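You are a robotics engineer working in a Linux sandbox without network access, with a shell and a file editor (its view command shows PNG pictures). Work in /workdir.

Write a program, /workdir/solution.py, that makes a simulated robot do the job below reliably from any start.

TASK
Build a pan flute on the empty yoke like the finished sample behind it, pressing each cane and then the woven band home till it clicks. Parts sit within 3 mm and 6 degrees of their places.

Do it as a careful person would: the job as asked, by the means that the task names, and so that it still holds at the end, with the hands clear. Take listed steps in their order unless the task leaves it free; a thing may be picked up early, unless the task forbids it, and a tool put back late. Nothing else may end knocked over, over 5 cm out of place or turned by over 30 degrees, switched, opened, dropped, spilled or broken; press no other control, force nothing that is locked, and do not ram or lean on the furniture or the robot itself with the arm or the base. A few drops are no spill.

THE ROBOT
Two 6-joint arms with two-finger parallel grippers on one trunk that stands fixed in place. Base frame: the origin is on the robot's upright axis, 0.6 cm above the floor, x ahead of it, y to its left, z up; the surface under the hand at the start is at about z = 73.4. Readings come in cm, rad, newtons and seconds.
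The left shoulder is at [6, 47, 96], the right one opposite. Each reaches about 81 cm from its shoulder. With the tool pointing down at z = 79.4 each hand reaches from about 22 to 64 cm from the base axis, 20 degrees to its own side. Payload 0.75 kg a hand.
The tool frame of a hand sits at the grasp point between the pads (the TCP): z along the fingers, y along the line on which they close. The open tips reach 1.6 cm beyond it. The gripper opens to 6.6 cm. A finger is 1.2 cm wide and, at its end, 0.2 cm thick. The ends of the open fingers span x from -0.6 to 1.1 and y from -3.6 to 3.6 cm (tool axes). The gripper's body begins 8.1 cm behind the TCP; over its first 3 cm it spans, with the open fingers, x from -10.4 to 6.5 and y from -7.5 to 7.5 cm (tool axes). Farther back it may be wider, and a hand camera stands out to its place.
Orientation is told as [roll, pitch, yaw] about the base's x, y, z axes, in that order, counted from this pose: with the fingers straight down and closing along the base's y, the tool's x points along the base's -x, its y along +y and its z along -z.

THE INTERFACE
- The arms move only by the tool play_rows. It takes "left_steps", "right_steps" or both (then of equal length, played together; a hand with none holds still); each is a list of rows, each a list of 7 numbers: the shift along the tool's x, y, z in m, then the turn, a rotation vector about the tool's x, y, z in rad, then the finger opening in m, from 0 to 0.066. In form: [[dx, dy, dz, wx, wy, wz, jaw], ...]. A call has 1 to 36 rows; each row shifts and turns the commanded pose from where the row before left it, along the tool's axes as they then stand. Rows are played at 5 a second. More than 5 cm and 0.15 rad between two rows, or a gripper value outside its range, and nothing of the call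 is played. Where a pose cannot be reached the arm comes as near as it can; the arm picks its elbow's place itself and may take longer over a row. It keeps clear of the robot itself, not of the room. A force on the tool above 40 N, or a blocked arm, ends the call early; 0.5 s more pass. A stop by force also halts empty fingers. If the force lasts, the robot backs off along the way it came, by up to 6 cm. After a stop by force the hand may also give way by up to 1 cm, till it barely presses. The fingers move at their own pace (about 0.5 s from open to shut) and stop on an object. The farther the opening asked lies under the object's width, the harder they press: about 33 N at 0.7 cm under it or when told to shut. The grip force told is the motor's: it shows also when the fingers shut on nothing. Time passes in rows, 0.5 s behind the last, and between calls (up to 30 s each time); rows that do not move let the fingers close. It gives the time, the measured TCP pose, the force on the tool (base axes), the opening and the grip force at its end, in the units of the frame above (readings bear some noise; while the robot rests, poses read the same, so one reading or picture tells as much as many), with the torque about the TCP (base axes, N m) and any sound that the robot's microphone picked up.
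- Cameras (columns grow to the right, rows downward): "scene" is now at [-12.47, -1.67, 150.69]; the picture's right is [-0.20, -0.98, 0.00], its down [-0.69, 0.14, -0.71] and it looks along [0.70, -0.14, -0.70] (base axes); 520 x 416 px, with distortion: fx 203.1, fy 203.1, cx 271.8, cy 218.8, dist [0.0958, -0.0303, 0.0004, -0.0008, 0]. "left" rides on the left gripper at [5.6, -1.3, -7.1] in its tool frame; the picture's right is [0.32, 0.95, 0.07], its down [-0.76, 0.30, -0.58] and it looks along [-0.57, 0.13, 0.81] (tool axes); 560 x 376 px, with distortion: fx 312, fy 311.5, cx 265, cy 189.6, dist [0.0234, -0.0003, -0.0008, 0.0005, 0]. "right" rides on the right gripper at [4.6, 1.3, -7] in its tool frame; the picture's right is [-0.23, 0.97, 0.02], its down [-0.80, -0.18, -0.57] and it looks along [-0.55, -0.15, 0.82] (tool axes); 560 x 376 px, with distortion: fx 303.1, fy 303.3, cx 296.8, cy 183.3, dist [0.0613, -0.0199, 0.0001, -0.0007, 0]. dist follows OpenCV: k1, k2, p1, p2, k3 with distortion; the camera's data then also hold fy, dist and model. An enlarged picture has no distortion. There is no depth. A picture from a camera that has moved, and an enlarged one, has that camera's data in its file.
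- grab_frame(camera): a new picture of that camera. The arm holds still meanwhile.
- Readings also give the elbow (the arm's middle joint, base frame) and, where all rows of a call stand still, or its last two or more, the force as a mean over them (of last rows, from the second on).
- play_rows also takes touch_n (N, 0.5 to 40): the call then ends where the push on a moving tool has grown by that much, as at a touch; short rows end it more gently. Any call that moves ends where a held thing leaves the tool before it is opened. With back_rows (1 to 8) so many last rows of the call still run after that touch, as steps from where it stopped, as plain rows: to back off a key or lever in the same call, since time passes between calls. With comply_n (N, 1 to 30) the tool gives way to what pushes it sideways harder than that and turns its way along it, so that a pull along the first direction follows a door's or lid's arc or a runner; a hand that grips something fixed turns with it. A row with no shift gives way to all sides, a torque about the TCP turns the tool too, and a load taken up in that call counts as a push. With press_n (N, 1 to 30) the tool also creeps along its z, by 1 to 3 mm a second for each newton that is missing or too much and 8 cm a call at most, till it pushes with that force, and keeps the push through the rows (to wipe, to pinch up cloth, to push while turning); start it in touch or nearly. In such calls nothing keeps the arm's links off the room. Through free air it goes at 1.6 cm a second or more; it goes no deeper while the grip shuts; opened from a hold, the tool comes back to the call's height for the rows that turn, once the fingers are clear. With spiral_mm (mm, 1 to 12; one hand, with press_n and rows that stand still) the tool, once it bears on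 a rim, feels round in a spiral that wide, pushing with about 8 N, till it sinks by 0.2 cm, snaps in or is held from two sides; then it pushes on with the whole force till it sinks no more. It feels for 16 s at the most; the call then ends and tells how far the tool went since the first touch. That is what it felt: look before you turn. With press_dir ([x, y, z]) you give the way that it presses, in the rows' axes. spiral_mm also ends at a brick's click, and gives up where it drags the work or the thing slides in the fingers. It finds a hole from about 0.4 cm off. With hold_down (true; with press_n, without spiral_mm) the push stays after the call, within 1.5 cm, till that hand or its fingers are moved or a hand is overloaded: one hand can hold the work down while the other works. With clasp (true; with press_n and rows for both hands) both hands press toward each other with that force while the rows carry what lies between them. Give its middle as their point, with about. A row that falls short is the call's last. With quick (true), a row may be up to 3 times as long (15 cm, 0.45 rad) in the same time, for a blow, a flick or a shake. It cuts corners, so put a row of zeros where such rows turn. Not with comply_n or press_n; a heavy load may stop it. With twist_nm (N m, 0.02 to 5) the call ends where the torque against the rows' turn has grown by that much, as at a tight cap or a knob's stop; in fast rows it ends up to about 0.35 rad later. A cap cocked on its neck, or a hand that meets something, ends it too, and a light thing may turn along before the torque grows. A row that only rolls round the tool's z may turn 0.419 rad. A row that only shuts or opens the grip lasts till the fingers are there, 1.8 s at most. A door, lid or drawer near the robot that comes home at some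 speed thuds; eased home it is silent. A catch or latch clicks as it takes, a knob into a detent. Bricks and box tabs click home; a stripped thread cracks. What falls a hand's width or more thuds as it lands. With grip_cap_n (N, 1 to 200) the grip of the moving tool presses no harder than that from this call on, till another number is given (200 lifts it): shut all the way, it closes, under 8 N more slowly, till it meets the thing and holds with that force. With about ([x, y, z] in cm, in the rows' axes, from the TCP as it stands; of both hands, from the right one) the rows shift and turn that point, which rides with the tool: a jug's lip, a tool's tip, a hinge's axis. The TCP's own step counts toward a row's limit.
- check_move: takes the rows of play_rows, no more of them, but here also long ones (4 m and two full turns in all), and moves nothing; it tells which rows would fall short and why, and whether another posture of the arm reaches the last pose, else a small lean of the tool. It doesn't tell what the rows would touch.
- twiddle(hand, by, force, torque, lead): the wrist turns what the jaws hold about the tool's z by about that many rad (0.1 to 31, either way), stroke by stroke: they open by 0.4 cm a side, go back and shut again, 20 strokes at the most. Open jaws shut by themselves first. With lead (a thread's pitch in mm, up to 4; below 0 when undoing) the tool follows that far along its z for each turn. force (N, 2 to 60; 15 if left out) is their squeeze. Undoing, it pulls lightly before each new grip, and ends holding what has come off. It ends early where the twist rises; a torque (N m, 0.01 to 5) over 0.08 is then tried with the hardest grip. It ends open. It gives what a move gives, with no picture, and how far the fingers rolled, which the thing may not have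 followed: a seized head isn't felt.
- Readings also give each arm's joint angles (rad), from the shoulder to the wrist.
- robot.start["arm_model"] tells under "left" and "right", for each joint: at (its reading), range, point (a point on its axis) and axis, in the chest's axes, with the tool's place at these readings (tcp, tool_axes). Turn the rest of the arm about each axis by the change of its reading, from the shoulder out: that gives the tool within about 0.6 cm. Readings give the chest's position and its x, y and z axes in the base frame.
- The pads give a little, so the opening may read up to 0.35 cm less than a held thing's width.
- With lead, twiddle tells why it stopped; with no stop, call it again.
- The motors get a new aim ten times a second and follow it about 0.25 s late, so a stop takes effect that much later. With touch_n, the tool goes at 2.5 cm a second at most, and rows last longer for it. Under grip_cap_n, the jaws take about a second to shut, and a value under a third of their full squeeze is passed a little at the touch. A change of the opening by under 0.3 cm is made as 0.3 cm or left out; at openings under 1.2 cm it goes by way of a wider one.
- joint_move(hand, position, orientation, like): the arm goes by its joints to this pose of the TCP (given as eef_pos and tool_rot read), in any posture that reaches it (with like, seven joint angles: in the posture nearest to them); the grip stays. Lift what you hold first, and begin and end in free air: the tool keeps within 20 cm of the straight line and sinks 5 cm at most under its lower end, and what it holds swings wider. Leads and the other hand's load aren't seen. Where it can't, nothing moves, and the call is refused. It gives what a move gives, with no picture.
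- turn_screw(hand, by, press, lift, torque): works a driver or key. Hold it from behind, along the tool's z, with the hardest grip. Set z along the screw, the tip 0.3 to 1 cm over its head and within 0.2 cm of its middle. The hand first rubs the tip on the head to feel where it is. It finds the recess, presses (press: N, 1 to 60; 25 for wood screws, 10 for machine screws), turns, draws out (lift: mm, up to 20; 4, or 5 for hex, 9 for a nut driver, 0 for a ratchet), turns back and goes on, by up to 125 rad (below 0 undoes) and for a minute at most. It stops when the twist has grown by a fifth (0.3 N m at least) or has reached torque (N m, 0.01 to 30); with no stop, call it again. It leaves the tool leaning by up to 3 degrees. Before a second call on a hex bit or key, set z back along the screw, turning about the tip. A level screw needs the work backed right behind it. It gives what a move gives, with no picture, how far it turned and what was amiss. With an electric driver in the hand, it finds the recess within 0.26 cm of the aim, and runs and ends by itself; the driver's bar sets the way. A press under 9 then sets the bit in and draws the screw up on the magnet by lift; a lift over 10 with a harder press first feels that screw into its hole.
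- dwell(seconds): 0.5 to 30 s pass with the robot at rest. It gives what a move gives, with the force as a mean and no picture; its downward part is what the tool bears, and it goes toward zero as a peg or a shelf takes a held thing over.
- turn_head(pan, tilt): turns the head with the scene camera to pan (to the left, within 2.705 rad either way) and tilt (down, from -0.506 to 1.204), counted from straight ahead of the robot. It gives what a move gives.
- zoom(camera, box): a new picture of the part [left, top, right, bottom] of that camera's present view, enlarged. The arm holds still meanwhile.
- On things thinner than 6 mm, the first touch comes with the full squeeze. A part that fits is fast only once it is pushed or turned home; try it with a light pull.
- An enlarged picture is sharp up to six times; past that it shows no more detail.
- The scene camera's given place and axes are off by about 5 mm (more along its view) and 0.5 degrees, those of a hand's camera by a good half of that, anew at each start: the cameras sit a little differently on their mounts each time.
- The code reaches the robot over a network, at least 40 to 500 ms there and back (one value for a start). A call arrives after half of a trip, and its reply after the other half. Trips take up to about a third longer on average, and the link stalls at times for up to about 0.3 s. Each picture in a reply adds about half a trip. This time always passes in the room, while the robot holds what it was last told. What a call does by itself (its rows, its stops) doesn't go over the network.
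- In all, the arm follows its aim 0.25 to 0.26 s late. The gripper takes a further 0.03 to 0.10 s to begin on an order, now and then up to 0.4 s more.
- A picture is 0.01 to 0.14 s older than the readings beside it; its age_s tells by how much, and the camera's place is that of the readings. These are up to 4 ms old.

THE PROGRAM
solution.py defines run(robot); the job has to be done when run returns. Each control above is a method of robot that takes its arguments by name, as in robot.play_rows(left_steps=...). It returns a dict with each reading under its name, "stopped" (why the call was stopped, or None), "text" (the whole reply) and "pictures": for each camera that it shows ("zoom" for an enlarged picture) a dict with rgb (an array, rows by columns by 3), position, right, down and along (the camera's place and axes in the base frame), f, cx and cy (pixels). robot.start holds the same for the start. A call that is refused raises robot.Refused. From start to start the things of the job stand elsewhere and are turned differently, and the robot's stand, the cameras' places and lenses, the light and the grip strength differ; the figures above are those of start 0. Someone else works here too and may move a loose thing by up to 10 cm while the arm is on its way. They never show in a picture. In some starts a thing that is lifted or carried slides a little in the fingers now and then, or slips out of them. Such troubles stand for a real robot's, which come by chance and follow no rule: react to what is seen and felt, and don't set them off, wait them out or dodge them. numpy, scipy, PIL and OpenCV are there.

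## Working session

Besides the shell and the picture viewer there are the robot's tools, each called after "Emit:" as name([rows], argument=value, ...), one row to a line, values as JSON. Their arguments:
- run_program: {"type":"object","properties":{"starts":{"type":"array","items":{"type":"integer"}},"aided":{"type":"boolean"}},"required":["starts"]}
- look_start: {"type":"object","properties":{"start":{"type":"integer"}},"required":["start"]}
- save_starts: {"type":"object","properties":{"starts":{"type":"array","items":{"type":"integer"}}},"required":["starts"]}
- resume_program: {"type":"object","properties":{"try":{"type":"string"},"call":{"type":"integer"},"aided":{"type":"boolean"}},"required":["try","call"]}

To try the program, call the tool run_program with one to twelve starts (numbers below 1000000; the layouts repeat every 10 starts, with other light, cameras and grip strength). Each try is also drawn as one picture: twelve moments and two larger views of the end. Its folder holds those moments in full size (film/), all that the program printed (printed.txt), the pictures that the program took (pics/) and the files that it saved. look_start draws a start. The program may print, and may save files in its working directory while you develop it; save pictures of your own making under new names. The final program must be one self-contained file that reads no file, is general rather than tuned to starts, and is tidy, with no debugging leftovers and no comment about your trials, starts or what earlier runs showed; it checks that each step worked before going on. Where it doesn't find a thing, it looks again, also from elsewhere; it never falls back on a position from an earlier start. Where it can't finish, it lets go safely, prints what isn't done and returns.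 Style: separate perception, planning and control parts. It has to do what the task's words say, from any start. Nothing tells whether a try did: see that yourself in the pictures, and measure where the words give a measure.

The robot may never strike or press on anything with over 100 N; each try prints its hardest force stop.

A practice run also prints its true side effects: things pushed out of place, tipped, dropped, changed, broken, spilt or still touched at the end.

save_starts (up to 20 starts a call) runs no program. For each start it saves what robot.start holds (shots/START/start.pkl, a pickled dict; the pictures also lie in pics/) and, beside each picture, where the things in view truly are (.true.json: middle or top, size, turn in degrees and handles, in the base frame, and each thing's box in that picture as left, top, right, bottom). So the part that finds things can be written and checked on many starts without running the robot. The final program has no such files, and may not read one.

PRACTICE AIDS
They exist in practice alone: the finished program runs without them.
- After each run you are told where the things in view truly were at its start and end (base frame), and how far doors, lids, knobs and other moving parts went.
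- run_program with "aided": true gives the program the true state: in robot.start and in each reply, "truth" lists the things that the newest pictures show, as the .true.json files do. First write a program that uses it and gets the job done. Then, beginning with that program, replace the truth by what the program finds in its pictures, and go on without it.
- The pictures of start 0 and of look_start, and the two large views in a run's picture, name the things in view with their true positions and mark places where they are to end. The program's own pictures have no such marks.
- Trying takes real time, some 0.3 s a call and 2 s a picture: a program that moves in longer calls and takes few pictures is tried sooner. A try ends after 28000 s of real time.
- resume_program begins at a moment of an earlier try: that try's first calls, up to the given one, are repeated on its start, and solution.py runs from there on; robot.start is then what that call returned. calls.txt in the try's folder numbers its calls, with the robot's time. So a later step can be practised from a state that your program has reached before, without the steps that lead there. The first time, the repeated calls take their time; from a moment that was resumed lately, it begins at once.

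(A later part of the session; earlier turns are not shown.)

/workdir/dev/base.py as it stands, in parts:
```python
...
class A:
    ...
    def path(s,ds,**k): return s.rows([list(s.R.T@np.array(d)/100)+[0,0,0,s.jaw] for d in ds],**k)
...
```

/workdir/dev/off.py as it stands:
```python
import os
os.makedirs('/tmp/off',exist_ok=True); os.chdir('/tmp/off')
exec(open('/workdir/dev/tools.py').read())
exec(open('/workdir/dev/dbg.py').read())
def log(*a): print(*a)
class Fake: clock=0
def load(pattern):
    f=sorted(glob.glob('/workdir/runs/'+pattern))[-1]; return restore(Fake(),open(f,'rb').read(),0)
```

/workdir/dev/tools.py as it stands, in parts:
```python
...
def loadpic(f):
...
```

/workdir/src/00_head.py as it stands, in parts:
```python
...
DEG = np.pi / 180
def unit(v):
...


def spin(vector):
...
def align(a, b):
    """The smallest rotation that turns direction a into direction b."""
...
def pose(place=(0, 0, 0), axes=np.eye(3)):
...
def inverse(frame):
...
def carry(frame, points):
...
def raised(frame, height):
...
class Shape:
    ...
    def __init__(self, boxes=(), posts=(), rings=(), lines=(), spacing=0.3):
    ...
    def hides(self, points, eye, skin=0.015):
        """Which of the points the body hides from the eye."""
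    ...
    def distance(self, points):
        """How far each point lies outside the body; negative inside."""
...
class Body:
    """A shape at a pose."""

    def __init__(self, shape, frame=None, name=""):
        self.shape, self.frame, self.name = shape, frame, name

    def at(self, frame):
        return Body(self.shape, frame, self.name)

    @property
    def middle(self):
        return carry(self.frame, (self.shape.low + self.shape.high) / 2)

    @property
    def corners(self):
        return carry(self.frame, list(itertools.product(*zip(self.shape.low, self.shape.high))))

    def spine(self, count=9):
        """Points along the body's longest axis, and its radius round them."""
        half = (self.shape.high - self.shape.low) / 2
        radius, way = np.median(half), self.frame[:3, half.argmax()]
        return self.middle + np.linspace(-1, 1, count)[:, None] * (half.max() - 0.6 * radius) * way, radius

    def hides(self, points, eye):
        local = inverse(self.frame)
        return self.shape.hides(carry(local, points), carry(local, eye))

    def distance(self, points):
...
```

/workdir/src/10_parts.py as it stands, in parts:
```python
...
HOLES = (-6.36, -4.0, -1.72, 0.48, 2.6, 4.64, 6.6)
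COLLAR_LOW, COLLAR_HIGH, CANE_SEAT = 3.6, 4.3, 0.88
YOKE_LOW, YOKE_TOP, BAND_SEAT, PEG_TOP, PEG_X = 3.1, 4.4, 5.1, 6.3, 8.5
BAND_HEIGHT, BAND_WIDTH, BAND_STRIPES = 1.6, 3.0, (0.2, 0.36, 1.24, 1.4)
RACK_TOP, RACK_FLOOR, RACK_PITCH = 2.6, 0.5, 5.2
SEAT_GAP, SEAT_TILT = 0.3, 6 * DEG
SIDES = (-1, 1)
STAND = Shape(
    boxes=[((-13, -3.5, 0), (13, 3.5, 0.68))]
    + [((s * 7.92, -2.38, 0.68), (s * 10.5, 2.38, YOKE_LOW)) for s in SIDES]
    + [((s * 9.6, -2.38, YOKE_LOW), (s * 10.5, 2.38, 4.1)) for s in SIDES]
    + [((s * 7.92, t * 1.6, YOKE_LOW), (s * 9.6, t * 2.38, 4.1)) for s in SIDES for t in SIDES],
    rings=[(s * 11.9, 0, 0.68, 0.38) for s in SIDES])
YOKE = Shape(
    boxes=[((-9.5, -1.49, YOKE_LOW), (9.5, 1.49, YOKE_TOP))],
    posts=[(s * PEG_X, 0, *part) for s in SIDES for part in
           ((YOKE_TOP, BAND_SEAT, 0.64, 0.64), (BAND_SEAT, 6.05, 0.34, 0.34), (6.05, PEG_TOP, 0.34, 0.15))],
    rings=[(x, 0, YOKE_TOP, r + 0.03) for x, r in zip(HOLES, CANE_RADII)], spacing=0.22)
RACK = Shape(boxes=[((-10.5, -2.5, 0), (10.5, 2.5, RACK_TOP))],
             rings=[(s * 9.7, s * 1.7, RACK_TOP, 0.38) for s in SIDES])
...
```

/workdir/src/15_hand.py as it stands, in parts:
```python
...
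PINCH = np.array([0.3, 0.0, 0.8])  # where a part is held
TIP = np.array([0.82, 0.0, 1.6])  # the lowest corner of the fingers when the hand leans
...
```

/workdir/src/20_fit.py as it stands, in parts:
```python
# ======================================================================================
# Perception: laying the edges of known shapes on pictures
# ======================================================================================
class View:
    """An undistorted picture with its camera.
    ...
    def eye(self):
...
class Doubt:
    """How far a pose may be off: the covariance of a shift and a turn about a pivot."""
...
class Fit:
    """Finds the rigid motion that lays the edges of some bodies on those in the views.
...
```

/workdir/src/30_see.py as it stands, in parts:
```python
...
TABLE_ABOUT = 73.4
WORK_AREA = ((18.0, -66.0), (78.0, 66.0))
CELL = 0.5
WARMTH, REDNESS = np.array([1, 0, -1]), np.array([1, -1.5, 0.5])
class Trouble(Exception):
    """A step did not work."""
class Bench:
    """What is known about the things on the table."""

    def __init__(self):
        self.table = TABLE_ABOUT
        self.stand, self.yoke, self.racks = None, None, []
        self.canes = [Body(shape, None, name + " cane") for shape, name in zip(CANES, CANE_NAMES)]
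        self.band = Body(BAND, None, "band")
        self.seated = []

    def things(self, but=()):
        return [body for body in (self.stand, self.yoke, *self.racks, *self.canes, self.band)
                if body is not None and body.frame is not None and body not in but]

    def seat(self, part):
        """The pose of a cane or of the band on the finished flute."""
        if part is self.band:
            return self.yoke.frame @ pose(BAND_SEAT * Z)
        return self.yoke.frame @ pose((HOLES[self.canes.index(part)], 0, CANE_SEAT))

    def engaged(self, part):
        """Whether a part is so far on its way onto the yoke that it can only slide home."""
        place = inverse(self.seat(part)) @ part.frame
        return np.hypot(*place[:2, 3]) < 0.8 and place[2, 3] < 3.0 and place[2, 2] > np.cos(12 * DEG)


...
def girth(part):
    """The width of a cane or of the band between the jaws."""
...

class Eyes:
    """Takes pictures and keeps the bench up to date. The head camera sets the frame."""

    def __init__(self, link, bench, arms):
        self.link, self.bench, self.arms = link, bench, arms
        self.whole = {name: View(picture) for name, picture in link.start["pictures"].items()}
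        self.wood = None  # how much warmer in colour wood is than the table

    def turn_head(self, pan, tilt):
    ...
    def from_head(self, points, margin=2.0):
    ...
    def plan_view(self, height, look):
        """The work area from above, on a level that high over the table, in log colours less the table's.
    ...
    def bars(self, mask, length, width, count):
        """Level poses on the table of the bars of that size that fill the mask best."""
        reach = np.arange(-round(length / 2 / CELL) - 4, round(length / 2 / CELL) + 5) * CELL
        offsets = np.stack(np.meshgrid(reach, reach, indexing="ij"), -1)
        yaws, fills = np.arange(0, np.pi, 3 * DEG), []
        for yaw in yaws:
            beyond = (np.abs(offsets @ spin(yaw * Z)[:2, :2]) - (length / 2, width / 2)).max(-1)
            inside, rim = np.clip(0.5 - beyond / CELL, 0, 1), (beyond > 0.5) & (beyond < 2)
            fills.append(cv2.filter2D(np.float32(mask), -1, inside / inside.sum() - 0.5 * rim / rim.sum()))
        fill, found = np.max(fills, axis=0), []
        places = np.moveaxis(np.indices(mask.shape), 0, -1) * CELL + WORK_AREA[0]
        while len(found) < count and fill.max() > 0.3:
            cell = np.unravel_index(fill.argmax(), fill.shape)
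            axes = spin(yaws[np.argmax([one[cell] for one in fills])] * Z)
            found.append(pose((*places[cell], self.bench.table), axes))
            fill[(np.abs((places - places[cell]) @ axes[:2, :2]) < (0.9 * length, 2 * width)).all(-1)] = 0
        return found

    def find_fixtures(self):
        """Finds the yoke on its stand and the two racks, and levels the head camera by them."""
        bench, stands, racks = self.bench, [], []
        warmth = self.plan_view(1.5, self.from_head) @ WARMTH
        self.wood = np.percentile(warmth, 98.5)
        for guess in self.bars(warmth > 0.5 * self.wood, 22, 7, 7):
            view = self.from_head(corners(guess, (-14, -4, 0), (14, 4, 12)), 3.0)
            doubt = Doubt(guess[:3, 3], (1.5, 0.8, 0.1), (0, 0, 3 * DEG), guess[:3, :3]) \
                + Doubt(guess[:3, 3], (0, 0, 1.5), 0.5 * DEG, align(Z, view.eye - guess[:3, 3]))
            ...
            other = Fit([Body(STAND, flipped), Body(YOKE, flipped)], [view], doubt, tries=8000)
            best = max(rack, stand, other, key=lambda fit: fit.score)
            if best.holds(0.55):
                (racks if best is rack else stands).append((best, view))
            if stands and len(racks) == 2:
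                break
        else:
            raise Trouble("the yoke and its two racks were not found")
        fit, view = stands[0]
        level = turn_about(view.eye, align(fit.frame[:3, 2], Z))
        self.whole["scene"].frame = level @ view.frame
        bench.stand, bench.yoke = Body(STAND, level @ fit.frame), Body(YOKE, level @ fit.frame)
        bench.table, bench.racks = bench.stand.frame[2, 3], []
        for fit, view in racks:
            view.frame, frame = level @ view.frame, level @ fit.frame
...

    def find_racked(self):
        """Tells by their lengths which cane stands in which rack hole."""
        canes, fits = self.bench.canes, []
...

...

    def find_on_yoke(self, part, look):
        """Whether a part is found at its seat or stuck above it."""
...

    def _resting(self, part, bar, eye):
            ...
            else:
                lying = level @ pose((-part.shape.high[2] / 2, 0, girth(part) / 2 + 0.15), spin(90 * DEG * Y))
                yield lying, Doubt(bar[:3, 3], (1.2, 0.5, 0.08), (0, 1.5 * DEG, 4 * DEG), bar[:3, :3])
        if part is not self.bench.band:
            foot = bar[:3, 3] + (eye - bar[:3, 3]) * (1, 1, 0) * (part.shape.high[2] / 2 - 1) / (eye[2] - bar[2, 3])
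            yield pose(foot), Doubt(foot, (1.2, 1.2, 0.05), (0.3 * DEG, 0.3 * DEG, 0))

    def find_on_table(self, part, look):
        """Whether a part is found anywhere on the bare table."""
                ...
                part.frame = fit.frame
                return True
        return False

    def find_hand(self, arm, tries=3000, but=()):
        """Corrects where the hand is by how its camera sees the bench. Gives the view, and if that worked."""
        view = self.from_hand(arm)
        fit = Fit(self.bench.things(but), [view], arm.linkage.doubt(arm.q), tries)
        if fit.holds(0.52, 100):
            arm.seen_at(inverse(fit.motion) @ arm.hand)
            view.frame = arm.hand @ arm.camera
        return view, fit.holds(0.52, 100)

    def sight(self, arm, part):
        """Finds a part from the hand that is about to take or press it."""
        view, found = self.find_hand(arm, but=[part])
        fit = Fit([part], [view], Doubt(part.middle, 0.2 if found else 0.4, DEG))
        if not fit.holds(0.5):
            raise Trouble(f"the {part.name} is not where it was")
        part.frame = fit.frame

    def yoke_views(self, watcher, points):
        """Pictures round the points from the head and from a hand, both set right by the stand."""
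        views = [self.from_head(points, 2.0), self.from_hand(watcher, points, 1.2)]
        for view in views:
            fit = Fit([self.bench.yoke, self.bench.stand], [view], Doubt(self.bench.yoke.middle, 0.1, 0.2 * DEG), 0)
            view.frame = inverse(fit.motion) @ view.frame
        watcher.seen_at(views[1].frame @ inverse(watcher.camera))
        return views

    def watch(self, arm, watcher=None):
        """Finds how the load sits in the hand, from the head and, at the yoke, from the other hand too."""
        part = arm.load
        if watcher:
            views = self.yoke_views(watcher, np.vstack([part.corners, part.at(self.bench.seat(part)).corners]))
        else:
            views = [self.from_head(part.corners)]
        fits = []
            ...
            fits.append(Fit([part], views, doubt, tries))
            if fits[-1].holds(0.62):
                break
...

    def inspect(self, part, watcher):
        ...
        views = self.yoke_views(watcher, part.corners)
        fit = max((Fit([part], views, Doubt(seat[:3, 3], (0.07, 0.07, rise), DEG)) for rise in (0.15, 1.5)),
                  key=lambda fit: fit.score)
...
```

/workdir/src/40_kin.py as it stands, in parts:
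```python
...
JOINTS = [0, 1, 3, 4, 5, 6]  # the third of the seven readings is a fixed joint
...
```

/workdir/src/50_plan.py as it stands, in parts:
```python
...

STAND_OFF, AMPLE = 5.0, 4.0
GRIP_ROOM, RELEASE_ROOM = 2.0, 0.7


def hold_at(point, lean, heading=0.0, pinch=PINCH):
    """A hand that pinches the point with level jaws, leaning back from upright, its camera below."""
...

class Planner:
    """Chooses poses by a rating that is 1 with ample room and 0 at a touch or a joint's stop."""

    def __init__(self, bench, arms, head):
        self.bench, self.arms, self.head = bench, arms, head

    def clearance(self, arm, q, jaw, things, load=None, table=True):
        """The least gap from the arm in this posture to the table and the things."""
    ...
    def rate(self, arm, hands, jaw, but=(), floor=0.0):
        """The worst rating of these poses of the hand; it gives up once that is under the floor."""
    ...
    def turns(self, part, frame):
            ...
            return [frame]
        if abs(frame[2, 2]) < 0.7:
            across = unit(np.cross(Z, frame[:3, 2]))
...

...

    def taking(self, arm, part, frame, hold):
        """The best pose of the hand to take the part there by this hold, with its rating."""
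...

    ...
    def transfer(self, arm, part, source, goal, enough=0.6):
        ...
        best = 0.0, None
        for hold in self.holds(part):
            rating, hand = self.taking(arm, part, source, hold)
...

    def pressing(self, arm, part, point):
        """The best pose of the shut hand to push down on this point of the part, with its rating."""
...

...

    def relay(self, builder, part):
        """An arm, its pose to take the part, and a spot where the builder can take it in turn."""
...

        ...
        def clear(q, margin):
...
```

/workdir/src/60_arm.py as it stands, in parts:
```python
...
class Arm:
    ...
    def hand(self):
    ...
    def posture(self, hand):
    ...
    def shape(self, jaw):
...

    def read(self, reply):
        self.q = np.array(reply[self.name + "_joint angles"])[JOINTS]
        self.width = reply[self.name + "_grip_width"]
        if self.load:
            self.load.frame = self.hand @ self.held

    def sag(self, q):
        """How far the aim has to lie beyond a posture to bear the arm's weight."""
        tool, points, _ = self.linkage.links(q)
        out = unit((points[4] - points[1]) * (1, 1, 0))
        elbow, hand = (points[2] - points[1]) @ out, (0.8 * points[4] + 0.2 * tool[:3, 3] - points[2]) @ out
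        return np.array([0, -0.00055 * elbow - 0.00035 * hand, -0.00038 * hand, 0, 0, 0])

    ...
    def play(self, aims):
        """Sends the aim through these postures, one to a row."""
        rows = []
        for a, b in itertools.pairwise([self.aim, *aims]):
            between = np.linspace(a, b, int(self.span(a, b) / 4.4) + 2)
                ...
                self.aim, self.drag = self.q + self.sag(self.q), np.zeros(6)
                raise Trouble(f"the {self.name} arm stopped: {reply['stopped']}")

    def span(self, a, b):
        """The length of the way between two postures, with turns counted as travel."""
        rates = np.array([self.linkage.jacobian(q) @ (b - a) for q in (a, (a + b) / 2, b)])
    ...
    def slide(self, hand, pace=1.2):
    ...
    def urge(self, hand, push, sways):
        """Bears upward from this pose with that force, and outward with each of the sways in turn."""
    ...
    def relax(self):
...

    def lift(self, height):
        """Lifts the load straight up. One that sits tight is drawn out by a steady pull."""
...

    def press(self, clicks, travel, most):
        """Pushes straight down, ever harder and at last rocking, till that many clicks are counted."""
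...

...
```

View /tmp/o.png

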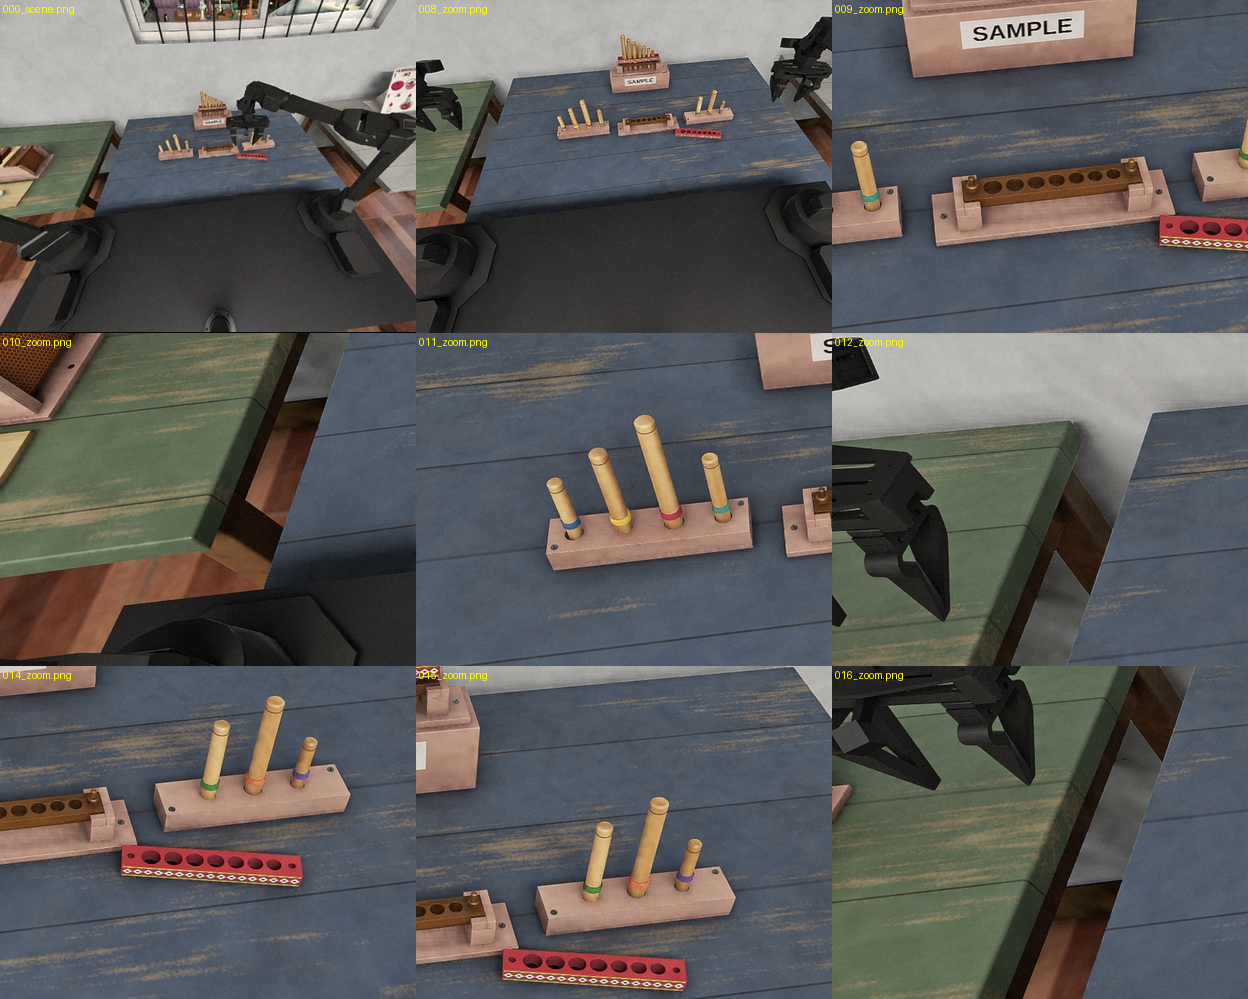

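```bash
cd /workdir && cat > /tmp/a.py <<'EOF'
exec(open('/workdir/dev/off.py').read())
ims=[]
for s in (16,2,7,9,25,10,11,13,14,18):
    d=f'/workdir/runs/020_start{s}/pics/'
    class L: start={'pictures':{'scene':loadpic(d+'000_scene.png')}}
    e=Eyes(L(),Bench(),[])
    v=View(loadpic(sorted(glob.glob(d+'*zoom.png'))[0]))
    pv=e.plan_view(1.5,lambda p:v); w=pv@WARMTH; r=pv@REDNESS
    wood=np.percentile(w,98.5)
    im=np.uint8(np.dstack([w>.5*wood]*2+[(w>.5*wood)&~(r>.5*np.percentile(r,99.8))]))*200
    im=cv2.resize(im,None,fx=2,fy=2,interpolation=0)
    for k,g in enumerate(e.bars(w>.5*wood,22,7,7)):
        a,b_=[tuple(int(x) for x in ((carry(g,(t,0,0))[:2]-WORK_AREA[0])/CELL*2)[::-1]) for t in (-11,11)]
        cv2.line(im,a,b_,(0,0,255),1); cv2.putText(im,str(k),a,0,.5,(0,255,0))
    print(s,wood,np.percentile(r,99.8)); ims.append(im)
cv2.imwrite('/tmp/o.png',np.vstack([np.hstack(ims[i:i+2]) for i in range(0,10,2)]))
EOF
python3 /tmp/a.py
```

```text
16 0.9929050159454341 1.017159848213195
2 0.9539186108112334 1.2266071507930754
7 1.1134352791309357 1.0706510210037221
9 1.1421061134338375 1.000399595737457
25 0.8374264407157892 1.0080666832923886
10 1.1132517659664152 1.4964530279636383
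11 1.0123155343532562 0.9755176146030422
13 1.1932462489604947 1.1225526862144468
14 1.2681986498832698 0.9554199836254119
18 1.0193016481399533 1.1623698778152451
```

View /tmp/o.png

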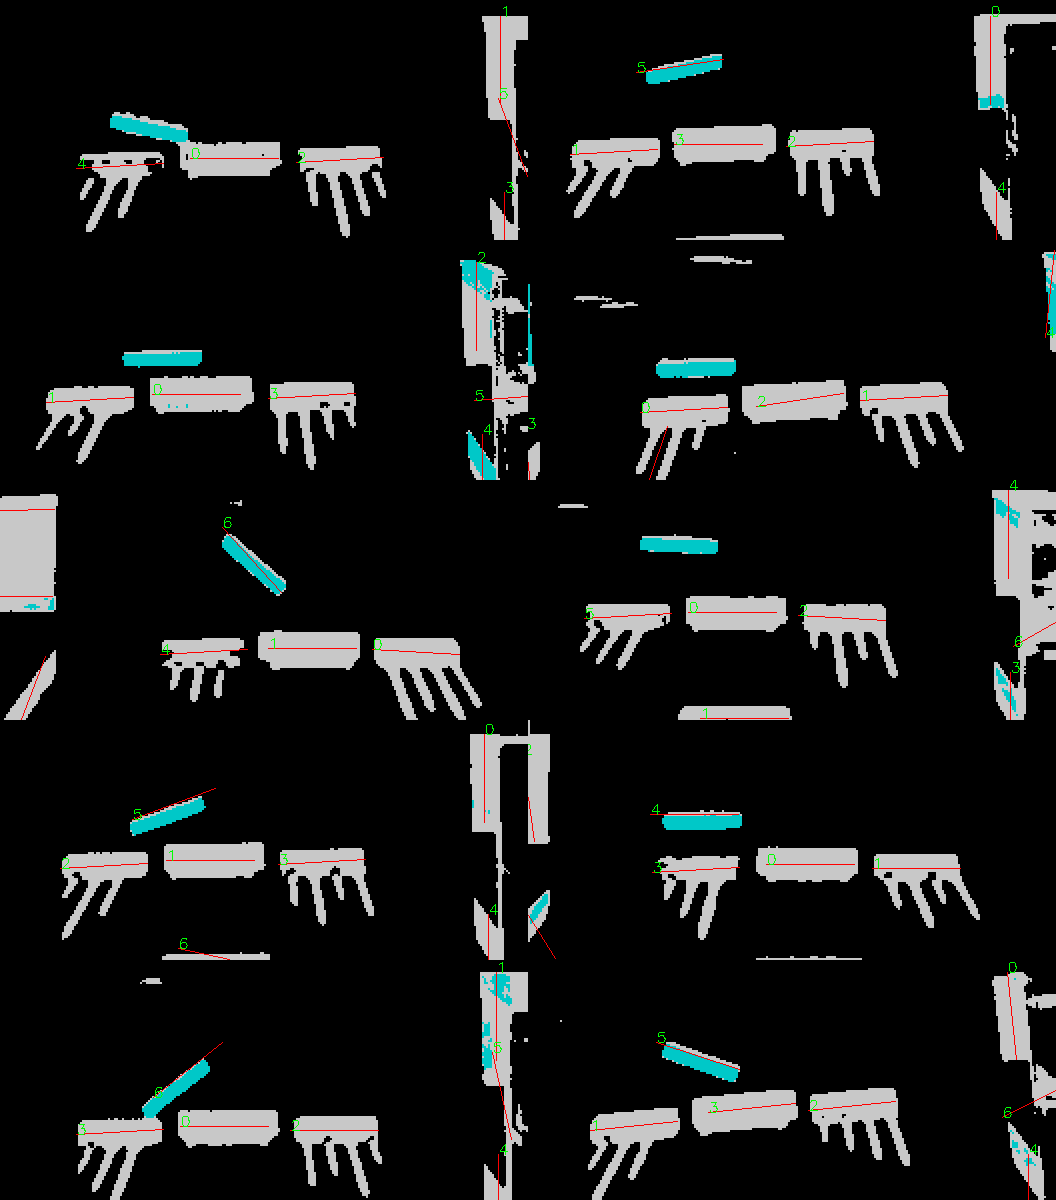

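```bash
cd /workdir && for s in 18 2 7 11; do echo == $s; sed -n '/> thread/,/> secure/p' runs/020_start$s/dbg.txt | grep -v "fit " | sed -e 's/  */ /g' | cut -c1-130 | tail -21; done
```

```text
== 18
[346] WATCH mm [ 0.68 0.42 77.37] tilt [0.43 0.13] yaw 0.2 pinch [ 3. -0.2 1.3] f 144
[347] slide right miss mm [1.38 0.42 1.24] deg [ 0.08 -0.64 0.04] F [ 1. -1. 4.] w 2.87
[349] WATCH mm [ 4.21 8.21 45.72] tilt [ 0.01 -2.58] yaw 0.2 pinch [ 2.6 -0.8 2. ] f 147
[350] slide right miss mm [ 4.38 -3.48 6.69] deg [ 0.26 -1.28 -0.23] F [ 5. -2. 8.] w 2.87
[352] WATCH mm [-0.65 -1.26 34.59] tilt [-0.51 -3.63] yaw -0.3 pinch [ 3. -0.1 1.2] f 150
[352] Traceback (most recent call last):
 File "solution.py", line 1594, in run
 snapshot(job,part.name.split()[0]); job.mount(part)
 ~~~~~~~~~^^^^^^
 File "solution.py", line 1533, in g
 r=f(s,*a,**k)
 File "solution.py", line 1469, in mount
 (self.thread if part is self.bench.band else self.insert)(part)
 ~~~~~~~~~~~~~~~~~~~~~~~~~~~~~~~~~~~~~~~~~~~~~~~~~~~~~~~~~^^^^^^
 File "solution.py", line 1533, in g
 r=f(s,*a,**k)
 File "solution.py", line 1432, in thread
 raise Trouble("the band is caught")
<run_path>.Trouble: the band is caught

[352] cpu 51.529803885
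== 2
[317] WATCH mm [ 0.38 2.87 132.44] tilt [-0.33 -1.02] yaw -0.6 pinch [ 2.9 -0.1 1.1] f 137
[318] slide right miss mm [0.25 1.57 1.32] deg [ 0.14 -0.21 0.13] F [-10. -3. -2.] w 2.89
[320] WATCH mm [ -1.58 -0.22 132.39] tilt [ 0.04 -0.29] yaw 0.1 pinch [ 2.9 -0.1 1.2] f 140
[321] slide right miss mm [-1.42 0.4 -0.03] deg [ 0.22 0.24 -0.2 ] F [2. 2. 2.] w 2.89
[323] WATCH mm [ 0.1 -1.29 128.17] tilt [0.18 0.27] yaw -0.3 pinch [ 2.9 -0.1 1.3] f 143
[324] slide right miss mm [ 0.2 -0.66 -1.24] deg [-0.17 0.05 0.05] F [-1. -1. 1.] w 2.89
[326] WATCH mm [ 0.72 0.42 110.02] tilt [-0.11 0.03] yaw 0.1 pinch [ 2.9 -0.1 1.2] f 146
[327] slide right miss mm [ 0.45 -0.42 0.9 ] deg [-0.02 -0.04 0.11] F [ 1. -0. 3.] w 2.89
[329] WATCH mm [ 0.41 1.02 94.78] tilt [-0.08 -0.05] yaw -0.1 pinch [ 2.9 -0.2 1.3] f 149
[330] slide right miss mm [ 1.24 -0.2 -0.54] deg [ 0.01 -0.13 -0.45] F [ 3. -1. 2.] w 2.89
[332] WATCH mm [ 0.66 1.05 73.93] tilt [-0.14 -0.61] yaw -0.5 pinch [ 2.8 -0.1 1.2] f 152
[333] slide right miss mm [-0.07 0.26 2.26] deg [-0.01 -0.25 0.16] F [ 2. -1. 3.] w 2.89
[335] WATCH mm [ 0.35 0.32 52.97] tilt [ 0.04 -0.91] yaw -0.1 pinch [ 2.8 -0.1 1.2] f 155
[336] slide right miss mm [ 0.86 -1.13 -1.31] deg [ 0.05 0.22 -0.07] F [-7. -1. 3.] w 2.89
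[338] WATCH mm [-0.03 1.38 18.68] tilt [ 0.49 -2.32] yaw 0.2 pinch [ 2.9 -0.2 1.3] f 158
[339] slide right miss mm [1.26 0.46 5.38] deg [ 0.4 -0.76 0.17] F [-10. -4. 6.] w 2.89
[341] WATCH mm [0.27 2.55 8.02] tilt [ 0.66 -1.76] yaw 0.0 pinch [ 2.8 -0.2 1.3] f 161
[342] > release right t=571
[343] grip right 3.7 -> 3.7 0.0
[344] slide right miss mm [-3.17 1.45 1.28] deg [-0.11 -0.05 0.27] F [ 8. 3. -3.] w 3.7
[344] > secure band t=574
== 7
[419] WATCH mm [ 0.74 1.47 133.22] tilt [ 0.13 -0.76] yaw -0.5 pinch [ 3.2 -0.1 1.1] f 136
[420] slide right miss mm [ 0.89 -0.37 1.45] deg [ 0.14 -0.37 -0.33] F [-8. -2. -0.] w 2.88
[422] WATCH mm [ 0.52 1.64 132.13] tilt [ 0.09 -0.41] yaw -0.3 pinch [ 3.2 -0.1 1.3] f 139
[423] slide right miss mm [-0.62 -1.39 -2.42] deg [-0.24 0.3 -0.07] F [ 0. -1. 2.] w 2.88
[425] WATCH mm [ 1.22 -0.09 126.01] tilt [-0.24 0.15] yaw -0.2 pinch [ 3.2 -0.2 1.3] f 142
[426] slide right miss mm [0.94 0.83 1.48] deg [-0.12 0.12 0.26] F [ 2. -1. 2.] w 2.88
[428] WATCH mm [ -0.7 0.05 113.63] tilt [0.2 0.28] yaw 0.3 pinch [ 3.2 -0.1 1.2] f 145
[429] slide right miss mm [-0.11 0.06 -1.08] deg [ 0.24 -0.14 -0.09] F [2. 1. 2.] w 2.88
[431] WATCH mm [ 0.03 -0.17 94.58] tilt [0.8 0.7] yaw -0.1 pinch [ 3.1 -0.1 1.1] f 148
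[432] slide right miss mm [ 0.2 -0.35 2.08] deg [ 0.18 -0.07 0.3 ] F [2. 1. 3.] w 2.88
[434] WATCH mm [ 0.55 0.13 75.48] tilt [0.14 0.15] yaw 0.0 pinch [ 3.1 -0.1 1.2] f 151
[435] slide right miss mm [ 0.8 -0.76 -0.79] deg [-0.11 0.24 -0.41] F [2. 0. 1.] w 2.88
[437] WATCH mm [ 1.98 2.95 47.58] tilt [-0.23 -2.33] yaw -0.2 pinch [ 3. -0.3 1.4] f 154
[438] slide right miss mm [ 2.09 -0.68 3.64] deg [-0.05 -1.09 0.08] F [-4. -3. 3.] w 2.88
[440] WATCH mm [ 0.2 2.97 25.3 ] tilt [ 0.27 -3.45] yaw 0.4 pinch [ 3. -0.3 1.3] f 157
[441] slide right miss mm [ 3. -0.62 7.27] deg [ 0.85 -0.32 0.02] F [-10. -6. 11.] w 2.88
[443] WATCH mm [ 0.51 2.9 10.41] tilt [ 0.35 -0.97] yaw -0.1 pinch [ 3. -0.2 1.2] f 160
[444] > release right t=822
[445] grip right 3.7 -> 3.68 0.0
[446] slide right miss mm [-0.64 2.61 0.53] deg [-0.11 0.1 0.19] F [-1. 1. -4.] w 3.68
[446] > secure band t=825
== 11
[314] > travel right t=550
[315] > post_helper t=553
[317] WATCH mm [ 1.5 -2.51 150.37] tilt [-0.3 0.44] yaw 0.7 pinch [ 3. -0.1 1.3] f 129
[318] slide right miss mm [ 1.04 -0.06 -2.86] deg [0.03 0.03 0.21] F [2. 0. 2.] w 2.88
[320] WATCH mm [ 0.05 0.71 131.5 ] tilt [-0.1 -0.86] yaw 0.0 pinch [ 3. -0.1 1.3] f 132
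[321] slide right miss mm [ 0.81 -0.37 0.37] deg [ 0.1 -0.19 -0.26] F [1. 1. 2.] w 2.88
[323] WATCH mm [ 0.79 0.81 111.46] tilt [ 0.09 -0.3 ] yaw -0.3 pinch [ 3. -0. 1.3] f 135
[324] slide right miss mm [ 0.16 -0.85 -0.52] deg [-0.1 0.36 -0.32] F [0. 0. 3.] w 2.88
[326] WATCH mm [ 0.77 1.07 95.13] tilt [0.04 0.14] yaw -0.5 pinch [ 3. -0.1 1.2] f 138
[327] slide right miss mm [ 0.45 -0.95 0.44] deg [ 0.04 -0.29 0.13] F [2. 0. 3.] w 2.88
[329] WATCH mm [ 0.69 0. 73.65] tilt [-0.06 -0.55] yaw 0.1 pinch [ 3. -0. 1.3] f 141
[330] slide right miss mm [ 0.56 0.64 -0.04] deg [ 0.16 -0.08 -0.11] F [ 1. -0. 2.] w 2.88
[332] WATCH mm [ 0.51 1.6 50.64] tilt [-0.06 -1.07] yaw -0.3 pinch [ 2.9 -0.1 1.3] f 144
[333] slide right miss mm [ 1.26 -0.7 0.28] deg [ 0.2 -0.09 -0.17] F [-1. 0. 3.] w 2.88
[335] WATCH mm [ 0.39 1.7 19.68] tilt [ 0.23 -2.14] yaw -0.2 pinch [ 2.9 -0.1 1.4] f 147
[336] slide right miss mm [ 2.46 -0.81 6.55] deg [ 0.19 -0.38 -0.11] F [-8. -4. 5.] w 2.88
[338] WATCH mm [-0.17 1.53 9.7 ] tilt [ 0.19 -1.36] yaw -0.2 pinch [3. 0. 1.2] f 150
[339] > release right t=578
[340] grip right 3.7 -> 3.67 0.1
[341] slide right miss mm [ 0.93 -0.6 2.73] deg [-0.15 -0.36 -0.17] F [ 9. 4. -3.] w 3.67
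[341] > secure band t=581
```

```bash
cd /workdir && cat > dev/stats.py <<'EOF'
import re,sys,glob,collections,numpy as np
D=collections.defaultdict(list)
for f in [g for a in sys.argv[1:] for g in glob.glob(f'/workdir/runs/{a}_*/dbg.txt')]:
    for l in open(f):
        m=re.search(r'fit (\d+) (\w+) (.*?) ?(\d+) sup \[(.*?)\] \[(.*?)\]',l)
        if m:
            s=np.array(m[5].split(),float); c=np.array(m[6].split(','),float)
            D[m[2],m[3].split()[-1] if m[3] else '',len(s)].append((s@c/max(c.sum(),1),c.sum(),f.split('/')[-2]+'#'+m[1]))
for k,v in sorted(D.items()):
    v.sort(); a=np.array([x[0] for x in v]); print(k,len(v),np.percentile(a,[0,5,25,50,95]).round(2),'mincount',min(x[1] for x in v),[x[2] for x in v[:2]])
EOF
python3 dev/stats.py 020
```

```text
('find_hand', '', 1) 185 [0.   0.6  0.71 0.75 0.84] mincount 0.0 ['020_start9#54', '020_start2#164']
('mount_camera', '', 1) 20 [0.93 0.93 0.97 0.98 1.  ] mincount 150.0 ['020_start25#2', '020_start9#2']
('sight', 'band', 1) 8 [0.27 0.3  0.62 0.92 0.97] mincount 222.0 ['020_start7#164', '020_start2#165']
('sight', 'cane', 1) 76 [0.61 0.69 0.76 0.79 0.88] mincount 76.0 ['020_start18#46', '020_start2#82']
('watch', 'band', 2) 45 [0.64 0.65 0.67 0.69 0.77] mincount 817.0 ['020_start7#151', '020_start18#144']
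('watch', 'cane', 1) 20 [0.82 0.82 0.83 0.84 0.87] mincount 160.0 ['020_start13#68', '020_start2#13']
('watch', 'cane', 2) 173 [0.63 0.69 0.76 0.79 0.85] mincount 245.0 ['020_start18#125', '020_start10#116']
('yoke_views', '', 1) 4 [0.53 0.53 0.54 0.54 0.54] mincount 304.0 ['020_start2#129', '020_start2#126']
```

```bash
cd /workdir && head -5 runs/020_start10/calls.txt | cut -c1-150; cat >> dev/off.py <<'EOF'
def replay(run,call):
    d='/workdir/runs/'+run; job=load(f'{run}/snaps/snap_{call:03d}_a.pkl')
    calls=[l for l in open(d+'/calls.txt') if re.match(r'\s*\d+',l)]
    n=sum(('zoom' in l or 'grab_frame' in l) for l in calls if int(re.match(r'\s*(\d+)',l)[1])<=call)
    fs=sorted((f for f in glob.glob(d+'/pics/*.png') if '/000_' not in f),key=lambda f:int(os.path.basename(f).split('_')[0]))[n:]
    def call_(c,**k): p=loadpic(fs.pop(0)); return {'pictures':{'zoom':p,'left':p,'right':p,'scene':p}}
    job.link.call=call_; return job
EOF
cat > /tmp/a.py <<'EOF'
exec(open('/workdir/dev/off.py').read())
for dx in (0,0.8,1.2,2.2,3.5):
    job=replay('020_start10',314); arm=job.builder
    arm.held=arm.held@pose(dx*X); arm.load.frame=arm.hand@arm.held; print('dx',dx)
    t=time.time(); job.eyes.watch(arm,job.helper); print(time.time()-t)
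EOF
python3 /tmp/a.py; grep -n -A4 "> insert" runs/020_start10/dbg.txt | grep -v "travel\|insert" | cut -c1-100 | tail -8
```

```text
1 3.7 s play_rows
2 4.5 s joint_move
3 4.6 s grab_frame
4 8.2 s play_rows
5 9.0 s joint_move
dx 0
    fit 3 watch band 1 sup [0.76 0.81] [626, 750] step [-0.1  -0.28  0.03] [-0.41  0.42  0.04]
   WATCH mm [  3.08  -1.54 147.36] tilt [-0.84  0.19] yaw 0.5 pinch [ 2.8 -0.   1.2] f 3
0.6786448955535889
dx 0.8
    fit 6 watch band 1 sup [0.76 0.81] [626, 750] step [-0.11  0.52  0.02] [-0.41  0.43  0.04]
   WATCH mm [  3.08  -1.54 147.36] tilt [-0.84  0.2 ] yaw 0.5 pinch [ 2.8 -0.   1.2] f 6
0.6143748760223389
dx 1.2
    fit 9 watch band 1 sup [0.76 0.81] [626, 750] step [-0.11  0.92  0.01] [-0.41  0.43  0.04]
   WATCH mm [  3.09  -1.54 147.36] tilt [-0.84  0.2 ] yaw 0.5 pinch [ 2.8 -0.   1.2] f 9
0.5804314613342285
dx 2.2
    fit 12 watch band 1 sup [0.76 0.81] [625, 750] step [-0.11  1.92  0.  ] [-0.41  0.42  0.04]
   WATCH mm [  3.09  -1.54 147.36] tilt [-0.84  0.19] yaw 0.5 pinch [ 2.8 -0.   1.2] f 12
0.5774648189544678
dx 3.5
    fit 15 watch band 1 sup [0.58 0.76] [596, 733] step [-0.09  0.94  0.02] [-0.4   0.16 -0.04]
   WATCH mm [ 25.83  -1.14 147.73] tilt [-0.83 -0.08] yaw 0.4 pinch [ 0.5 -0.   1.2] f 15
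0.561335563659668
244-[200]     fit 73 find_hand  11 sup [0.81] [3234] step [-0.12 -0.03  0.04] [0.18 0.07 0.01]
--
297-[243] > post_helper t=454
298-[245]     fit 93 watch blue cane 1 sup [0.82 0.81] [245, 247] step [ 0.01 -0.2   0.01] [-0.51  1
299-[245]    WATCH mm [14.62 -1.93 68.46] tilt [-0.79  0.85] yaw -89.7 pinch [ 0.  -0.2  7.8] f 93
--
337-[273] > post_helper t=506
339-[275]     fit 104 find_hand  11 sup [0.82] [3286] step [0.03 0.02 0.01] [ 0.12  0.25 -0.08]
```

```bash
cd /workdir && cp -r src /tmp/src_020 && python3 - <<'EOF'
import re
def sub(f,a,b):
    s=open(f).read(); assert s.count(a)==1,(f,a,s.count(a)); open(f,'w').write(s.replace(a,b))
def between(f,a,b,new):
    s=open(f).read(); i=s.index(a); j=s.index(b,i) if b else len(s); open(f,'w').write(s[:i]+new+s[j:])

sub('src/10_parts.py','''COLLAR_LOW, COLLAR_HIGH, CANE_SEAT = 3.6, 4.3, 0.88
YOKE_LOW, YOKE_TOP, BAND_SEAT, PEG_TOP, PEG_X = 3.1, 4.4, 5.1, 6.3, 8.5
''','''COLLAR_LOW, COLLAR_HIGH, CANE_SEAT, BAND_SEAT = 3.6, 4.3, 0.88, 5.25
YOKE_LOW, YOKE_TOP, PEG_X = 3.1, 4.4, 8.5
''')
sub('src/10_parts.py','((YOKE_TOP, BAND_SEAT, 0.64, 0.64), (BAND_SEAT, 6.05, 0.34, 0.34), (6.05, PEG_TOP, 0.34, 0.15))','((YOKE_TOP, 5.1, 0.64, 0.64), (5.1, 6.05, 0.34, 0.34), (6.05, 6.3, 0.34, 0.15))')

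between('src/00_head.py','    def spine(self','    def hides(self, points, eye):\n        local','''    @property
    def axis(self):
        """The direction in which the body is longest."""
        return self.frame[:3, (self.shape.high - self.shape.low).argmax()]

    def spine(self, count=9):
        """Points along the body's axis, and its radius round them."""
        _, radius, half = np.sort(self.shape.high - self.shape.low) / 2
        return self.middle + np.linspace(-1, 1, count)[:, None] * (half - 0.6 * radius) * self.axis, radius

''')

f='src/30_see.py'
sub(f,'''        self.table = TABLE_ABOUT
''','''        self.table, self.head = TABLE_ABOUT, None
''')
sub(f,'"""What is known about the things on the table."""','"""What is known about the things on the table, and from where the head sees them."""')
sub(f,'(0.9 * length, 2 * width)','(0.7 * length, 0.9 * width)')
between(f,'    def find_fixtures(self):','        fit, view = stands[0]','''    def _fixtures(self):
        """The fits of the stands and of the racks among the wooden bars, each with its view."""
        warmth, stands, racks = self.plan_view(1.5, self.from_head) @ WARMTH, [], []
        self.wood = np.percentile(warmth, 98.5)
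        for guess in (bar for share in (0.4, 0.25, 0.55) for bar in self.bars(warmth > share * self.wood, 22, 7, 9)):
            if any(np.linalg.norm((fit.frame - guess)[:3, 3]) < 12 for fit, _ in stands + racks):
                continue
            view = self.from_head(corners(guess, (-14, -4, 0), (14, 4, 12)), 3.0)
            doubt = Doubt(guess[:3, 3], (1.5, 1.0, 0.1), (0, 0, 3 * DEG), guess[:3, :3]) \\
                + Doubt(guess[:3, 3], (0, 0, 1.5), 0.5 * DEG, align(Z, view.eye - guess[:3, 3]))
            fits = [Fit([Body(RACK, guess)], [view], doubt, tries=10000)]
            fits += [Fit([Body(STAND, frame), Body(YOKE, frame)], [view], doubt, tries=10000)
                     for frame in (guess, guess @ pose(axes=spin(np.pi * Z)))]
            best = max(fits, key=lambda fit: fit.score)
            if best.holds(0.55):
                (racks if best is fits[0] else stands).append((best, view))
            if stands and len(racks) >= 2:
                break
        return stands, racks

    def find_fixtures(self):
        """Whether the yoke on its stand and the two racks are found. They level the head camera."""
        bench, (stands, racks) = self.bench, self._fixtures()
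        if not stands or len(racks) < 2:
            return False
''')
sub(f,'bench.table, bench.racks = bench.stand.frame[2, 3], []','bench.table, bench.head, bench.racks = bench.stand.frame[2, 3], view.eye, []')
between(f,'''
    def find_racked(self):''','    def find_on_yoke','''        return True

    def find_racked(self, canes, look):
        """Whether all these canes are found in rack holes. They are told apart by their lengths."""
        others, fits = [body for body in self.bench.things(canes) if body in self.bench.canes], []
        for rack in self.bench.racks:
            view = look(corners(rack.frame, (-10, -2, 0), (10, 2, 17.5)), 2.0)
            for along in np.arange(-3, 4) * RACK_PITCH / 2:
                foot = carry(rack.frame, (along, 0, RACK_FLOOR))
                if all(np.linalg.norm(other.frame[:3, 3] - foot) > 1.5 for other in others):
                    doubt = Doubt(foot, (0.1, 0.1, 0.03), (0.6 * DEG, 0.6 * DEG, 0))
                    fits.append([Fit([cane.at(pose(foot))], [view], doubt, tries=0) for cane in canes])
        merits = np.array([[(fit.support[0] - 0.45) * fit.counts[0] for fit in row] for row in fits])
        for hole, k in zip(*linear_sum_assignment(-np.maximum(merits, 0))):
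            canes[k].frame = fits[hole][k].frame if fits[hole][k].holds(0.5) else None
        return all(cane.frame is not None for cane in canes)

    def _at_rest(self, part, shift):
        """The doubt about a part. One that lies flat may have been pushed along its length."""
        along = 0 if self.bench.engaged(part) else 2.5 * (1 - abs(part.axis[2]))
        return Doubt(part.middle, (shift, shift, shift + along), DEG, align(Z, part.axis))

    def find_again(self, part, look):
        """Whether a part is found close to where it was."""
        fit = Fit([part], [look(part.corners, 3.0)], self._at_rest(part, 0.2), 10000)
        if fit.holds(0.6):
            part.frame = fit.frame
        return fit.holds(0.6)

    def find_lost(self, part, look):
        """Whether a part is found in a rack, on the table or on the yoke."""
        part.frame = None
        return (part in self.bench.canes and self.find_racked([part], look)
                or self.find_on_table(part, look) or self.find_on_yoke(part, look))

''')
sub(f,'''        fit = Fit([part], [view], Doubt(part.middle, 0.2 if found else 0.4, DEG))
        if not fit.holds(0.5):
''','''        fit = Fit([part], [view], self._at_rest(part, 0.2 if found else 0.4), 10000)
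        if not fit.holds(0.5) or np.linalg.norm(fit.step[:3]) > 2.5:
''')
between(f,'    def watch(self','        part = arm.load','''    def watch(self, arm, watcher=None, carried=False):
        """Finds how the load sits in the hand, from the head and, at the yoke, from the other hand too.

        A load that has just been carried may have slid far, so it is sought more widely.
        """
''')
sub(f,'if fits[-1].holds(0.62):','if fits[-1].holds(0.62) and not carried:')
between(f,'        fit = max((Fit([part], views, Doubt(seat',None,'''        fit = max((Fit([part], views, Doubt(seat[:3, 3], (0.05, 0.05, rise), (0.3 * DEG, DEG, 0.1 * DEG), seat[:3, :3]))
                   for rise in (0.15, 1.5)), key=lambda fit: fit.score)
        if not fit.holds(0.5):
            raise Trouble(f"the {part.name} is not seen on the yoke")
        part.frame = fit.frame
        return np.abs(fit.step[:3]).max() < SEAT_GAP and np.linalg.norm(fit.step[3:]) < SEAT_TILT


''')

f='src/50_plan.py'
sub(f,'GRIP_ROOM, RELEASE_ROOM = 2.0, 0.7\n','GRIP_ROOM, RELEASE_ROOM = 2.0, 0.7\nASTRIDE = 2.1  # an opening that passes the canes and still meets the band\n')
sub(f,'''    def __init__(self, bench, arms, head):
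        self.bench, self.arms, self.head = bench, arms, head''','''    def __init__(self, bench, arms):
        self.bench, self.arms = bench, arms''')
s=open(f).read().replace('self.head','self.bench.head'); open(f,'w').write(s)
between(f,'        if abs(frame[2, 2]) < 0.7:','    def taking','''        if lies(frame):
            across = unit(np.cross(Z, frame[:3, 2]))
            axes, turns = np.column_stack([np.cross(across, frame[:3, 2]), across, frame[:3, 2]]), (0, 10, -10, 20, -20)
        else:
            axes, turns = align(Z, frame[:3, 2]) @ self.bench.yoke.frame[:3, :3], range(0, 360, 10)
        return [pose(frame[:3, 3], axes @ spin(turn * DEG * Z)) for turn in turns]

    def holds(self, part, frame):
        """Poses of a hand on the part that rests so, in the part's frame, the most favoured first."""
        if part is self.bench.band:
            return [hold_at((side * x, 0, 1.15), lean * DEG, (side > 0) * np.pi, PINCH + 0.15 * Z)
                    for x in (3.0, 5.0, 7.0, 8.5, 0.0) for lean in (35, 42, 25, 47, 5) for side in SIDES]
        heights = sorted({min(height, part.shape.high[2] - 1.2) for height in (7.8, 10.5)})
        if lies(frame):
            return [hold_at(height * Z, lean * DEG, 0, PINCH + 0.3 * Z)
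                    for height in heights + [5.5, 2.0] for lean in (70, 60, 80, 52, 92, 105, 120, 132)]
        return [hold_at(height * Z, lean * DEG) for height in heights for lean in (60, 70, 50)]

''')
sub(f,'for hold in self.holds(part):','for hold in self.holds(part, source):')
sub(f,'''class Planner:''','''def lies(frame):
    return abs(frame[2, 2]) < 0.7


class Planner:''')
between(f,'    def pressing(','    def relay(','''    def pressing(self, arm, part, jaw):
        """The best pose to push a part down, on a cane's top or on the band astride a cane, with its rating."""
        best, axes = (0.0, None), self.bench.yoke.frame[:3, :3]
        spots, step = (HOLES[1:-1], 180) if part is self.bench.band else ((0,), 10)
        for x, lean, heading in itertools.product(spots, (45, 60, 30, 70), range(0, 360, step)):
            hand = pose(carry(part.frame, (x, 0, part.shape.high[2])), axes) @ hold_at(0, lean * DEG, heading * DEG, TIP)
            hands = [raised(hand, rise) for rise in (0.9, 3.0)]
            rating = self.rate(arm, hands, jaw, floor=best[0])
            if rating > best[0]:
                rating *= (1 - 0.03 * np.abs(arm.posture(hands[0]) - arm.q).max()) * (1 - 0.12 * abs(x))
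                best = max(best, (rating, hand), key=lambda option: option[0])
        return best

    def way_out(self, arm, hand, way):
        """The first pose from this one on along that way in which the load and the shut fingers are clear."""
        for _ in range(8):
            q, onward = arm.posture(hand), pose(2 * way) @ hand
            if q is None or arm.posture(onward) is None \\
                    or self.clearance(arm, q, 0.0, self.bench.things([arm.load]), arm.load) > 0.7:
                break
            hand = onward
        return hand

    def free_spots(self, part):
        """Poses for the part on the bare table before the yoke, where both arms may reach it."""
        stand = self.bench.stand.frame
        if part is self.bench.band:
            rests = [pose(axes=spin(turn * DEG * Z)) for turn in (0, 30, -30, 60, -60, 90, -90)]
        else:
            rests = [np.eye(4)] + [pose(axes=spin(turn * DEG * Z)) @ lying(part)
                                   for turn in (-45, -135) if lies(part.frame)]
        for rest, ahead, aside in itertools.product(rests, (-14, -19), (0, 8, -8, 16, -16)):
            spot = part.at(pose(carry(stand, ahead * Y) * (1, 0.4, 1) + aside * Y, stand[:3, :3]) @ rest)
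            if min(body.distance(spot.spine()[0]).min() for body in self.bench.things([part])) > 5:
                yield spot.frame

''')
f='src/30_see.py'
sub(f,'''class Eyes:''','''def lying(cane):
    """The pose of a cane that lies along x on its collar and its top end, with its middle over the origin."""
    length = cane.shape.high[2]
    top = pose((length / 2, 0, girth(cane) / 2), spin((90 * DEG + 0.2 / (length - COLLAR_HIGH)) * Y))
    return top @ pose(-length * Z)


class Eyes:''')
between(f,"                lying = level @","        if part is not self.bench.band:\n            foot",'''                yield level @ lying(part), Doubt(bar[:3, 3], (1.2, 0.5, 0.08), (0, DEG, 4 * DEG), bar[:3, :3])
''')

f='src/60_arm.py'
between(f,'    def read(self, reply):','    def sag(','''    def read(self, reply):
        self.q = np.array(reply[self.name + "_joint angles"])[JOINTS]
        self.width = reply[self.name + "_grip_width"]
        if self.load and self.holds(self.load):
            self.load.frame = self.hand @ self.held
        elif self.load:
            self.load.frame, self.load = None, None

    def holds(self, part):
        return -0.8 < self.width - girth(part) < 0.45

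''')
sub(f,'''        rows = []
        for a, b''','''        rows, load = [], self.load
        for a, b''')
sub(f,'''stopped: {reply['stopped']}")
''','''stopped: {reply['stopped']}")
        if self.load is not load:
            raise Trouble(f"the {load.name} slipped out")
''')
between(f,'    def lift(self','    def press(','''    def lift(self):
        """Lifts the load straight up, clear of a rack."""
        start = self.hand
        for height in (1.4, 2.8, LIFT):
            self.slide(raised(start, height))
            if self.hand[2, 3] - start[2, 3] < height - 0.7:
                return self.draw_out(start)

    def draw_out(self, start):
        """Lets a load that sits tight creep out under a pull that the grip can bear."""
        for patience in range(70):
            before = self.hand[2, 3]
            self.urge(raised(start, before - start[2, 3]), 21, np.zeros(min(4 + 3 * patience, 36)))
            if self.hand[2, 3] - start[2, 3] > LIFT - 0.7:
                break
        free = self.hand[2, 3] - before > 0.6
        self.relax()
        if not free:
            self.held = inverse(self.hand) @ start @ self.held
            raise Trouble(f"the {self.load.name} is stuck")

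''')
sub('src/50_plan.py','STAND_OFF, AMPLE = 5.0, 4.0','STAND_OFF, LIFT, AMPLE = 5.0, 4.5, 4.0')
EOF
python3 - <<'EOF'
import pickle,glob
s=pickle.load(open(glob.glob('/workdir/shots/*/start.pkl')[0],'rb')); print(s['arm_model']['right']['range'])
EOF
```

```text
[[-3.05433, 3.05433], [-1.81514, 1.22173], [0.0, 0.0], [0.03491, 3.10669], [-3.05433, 3.05433], [-1.8326, 2.19911], [-3.05433, 3.05433]]
```

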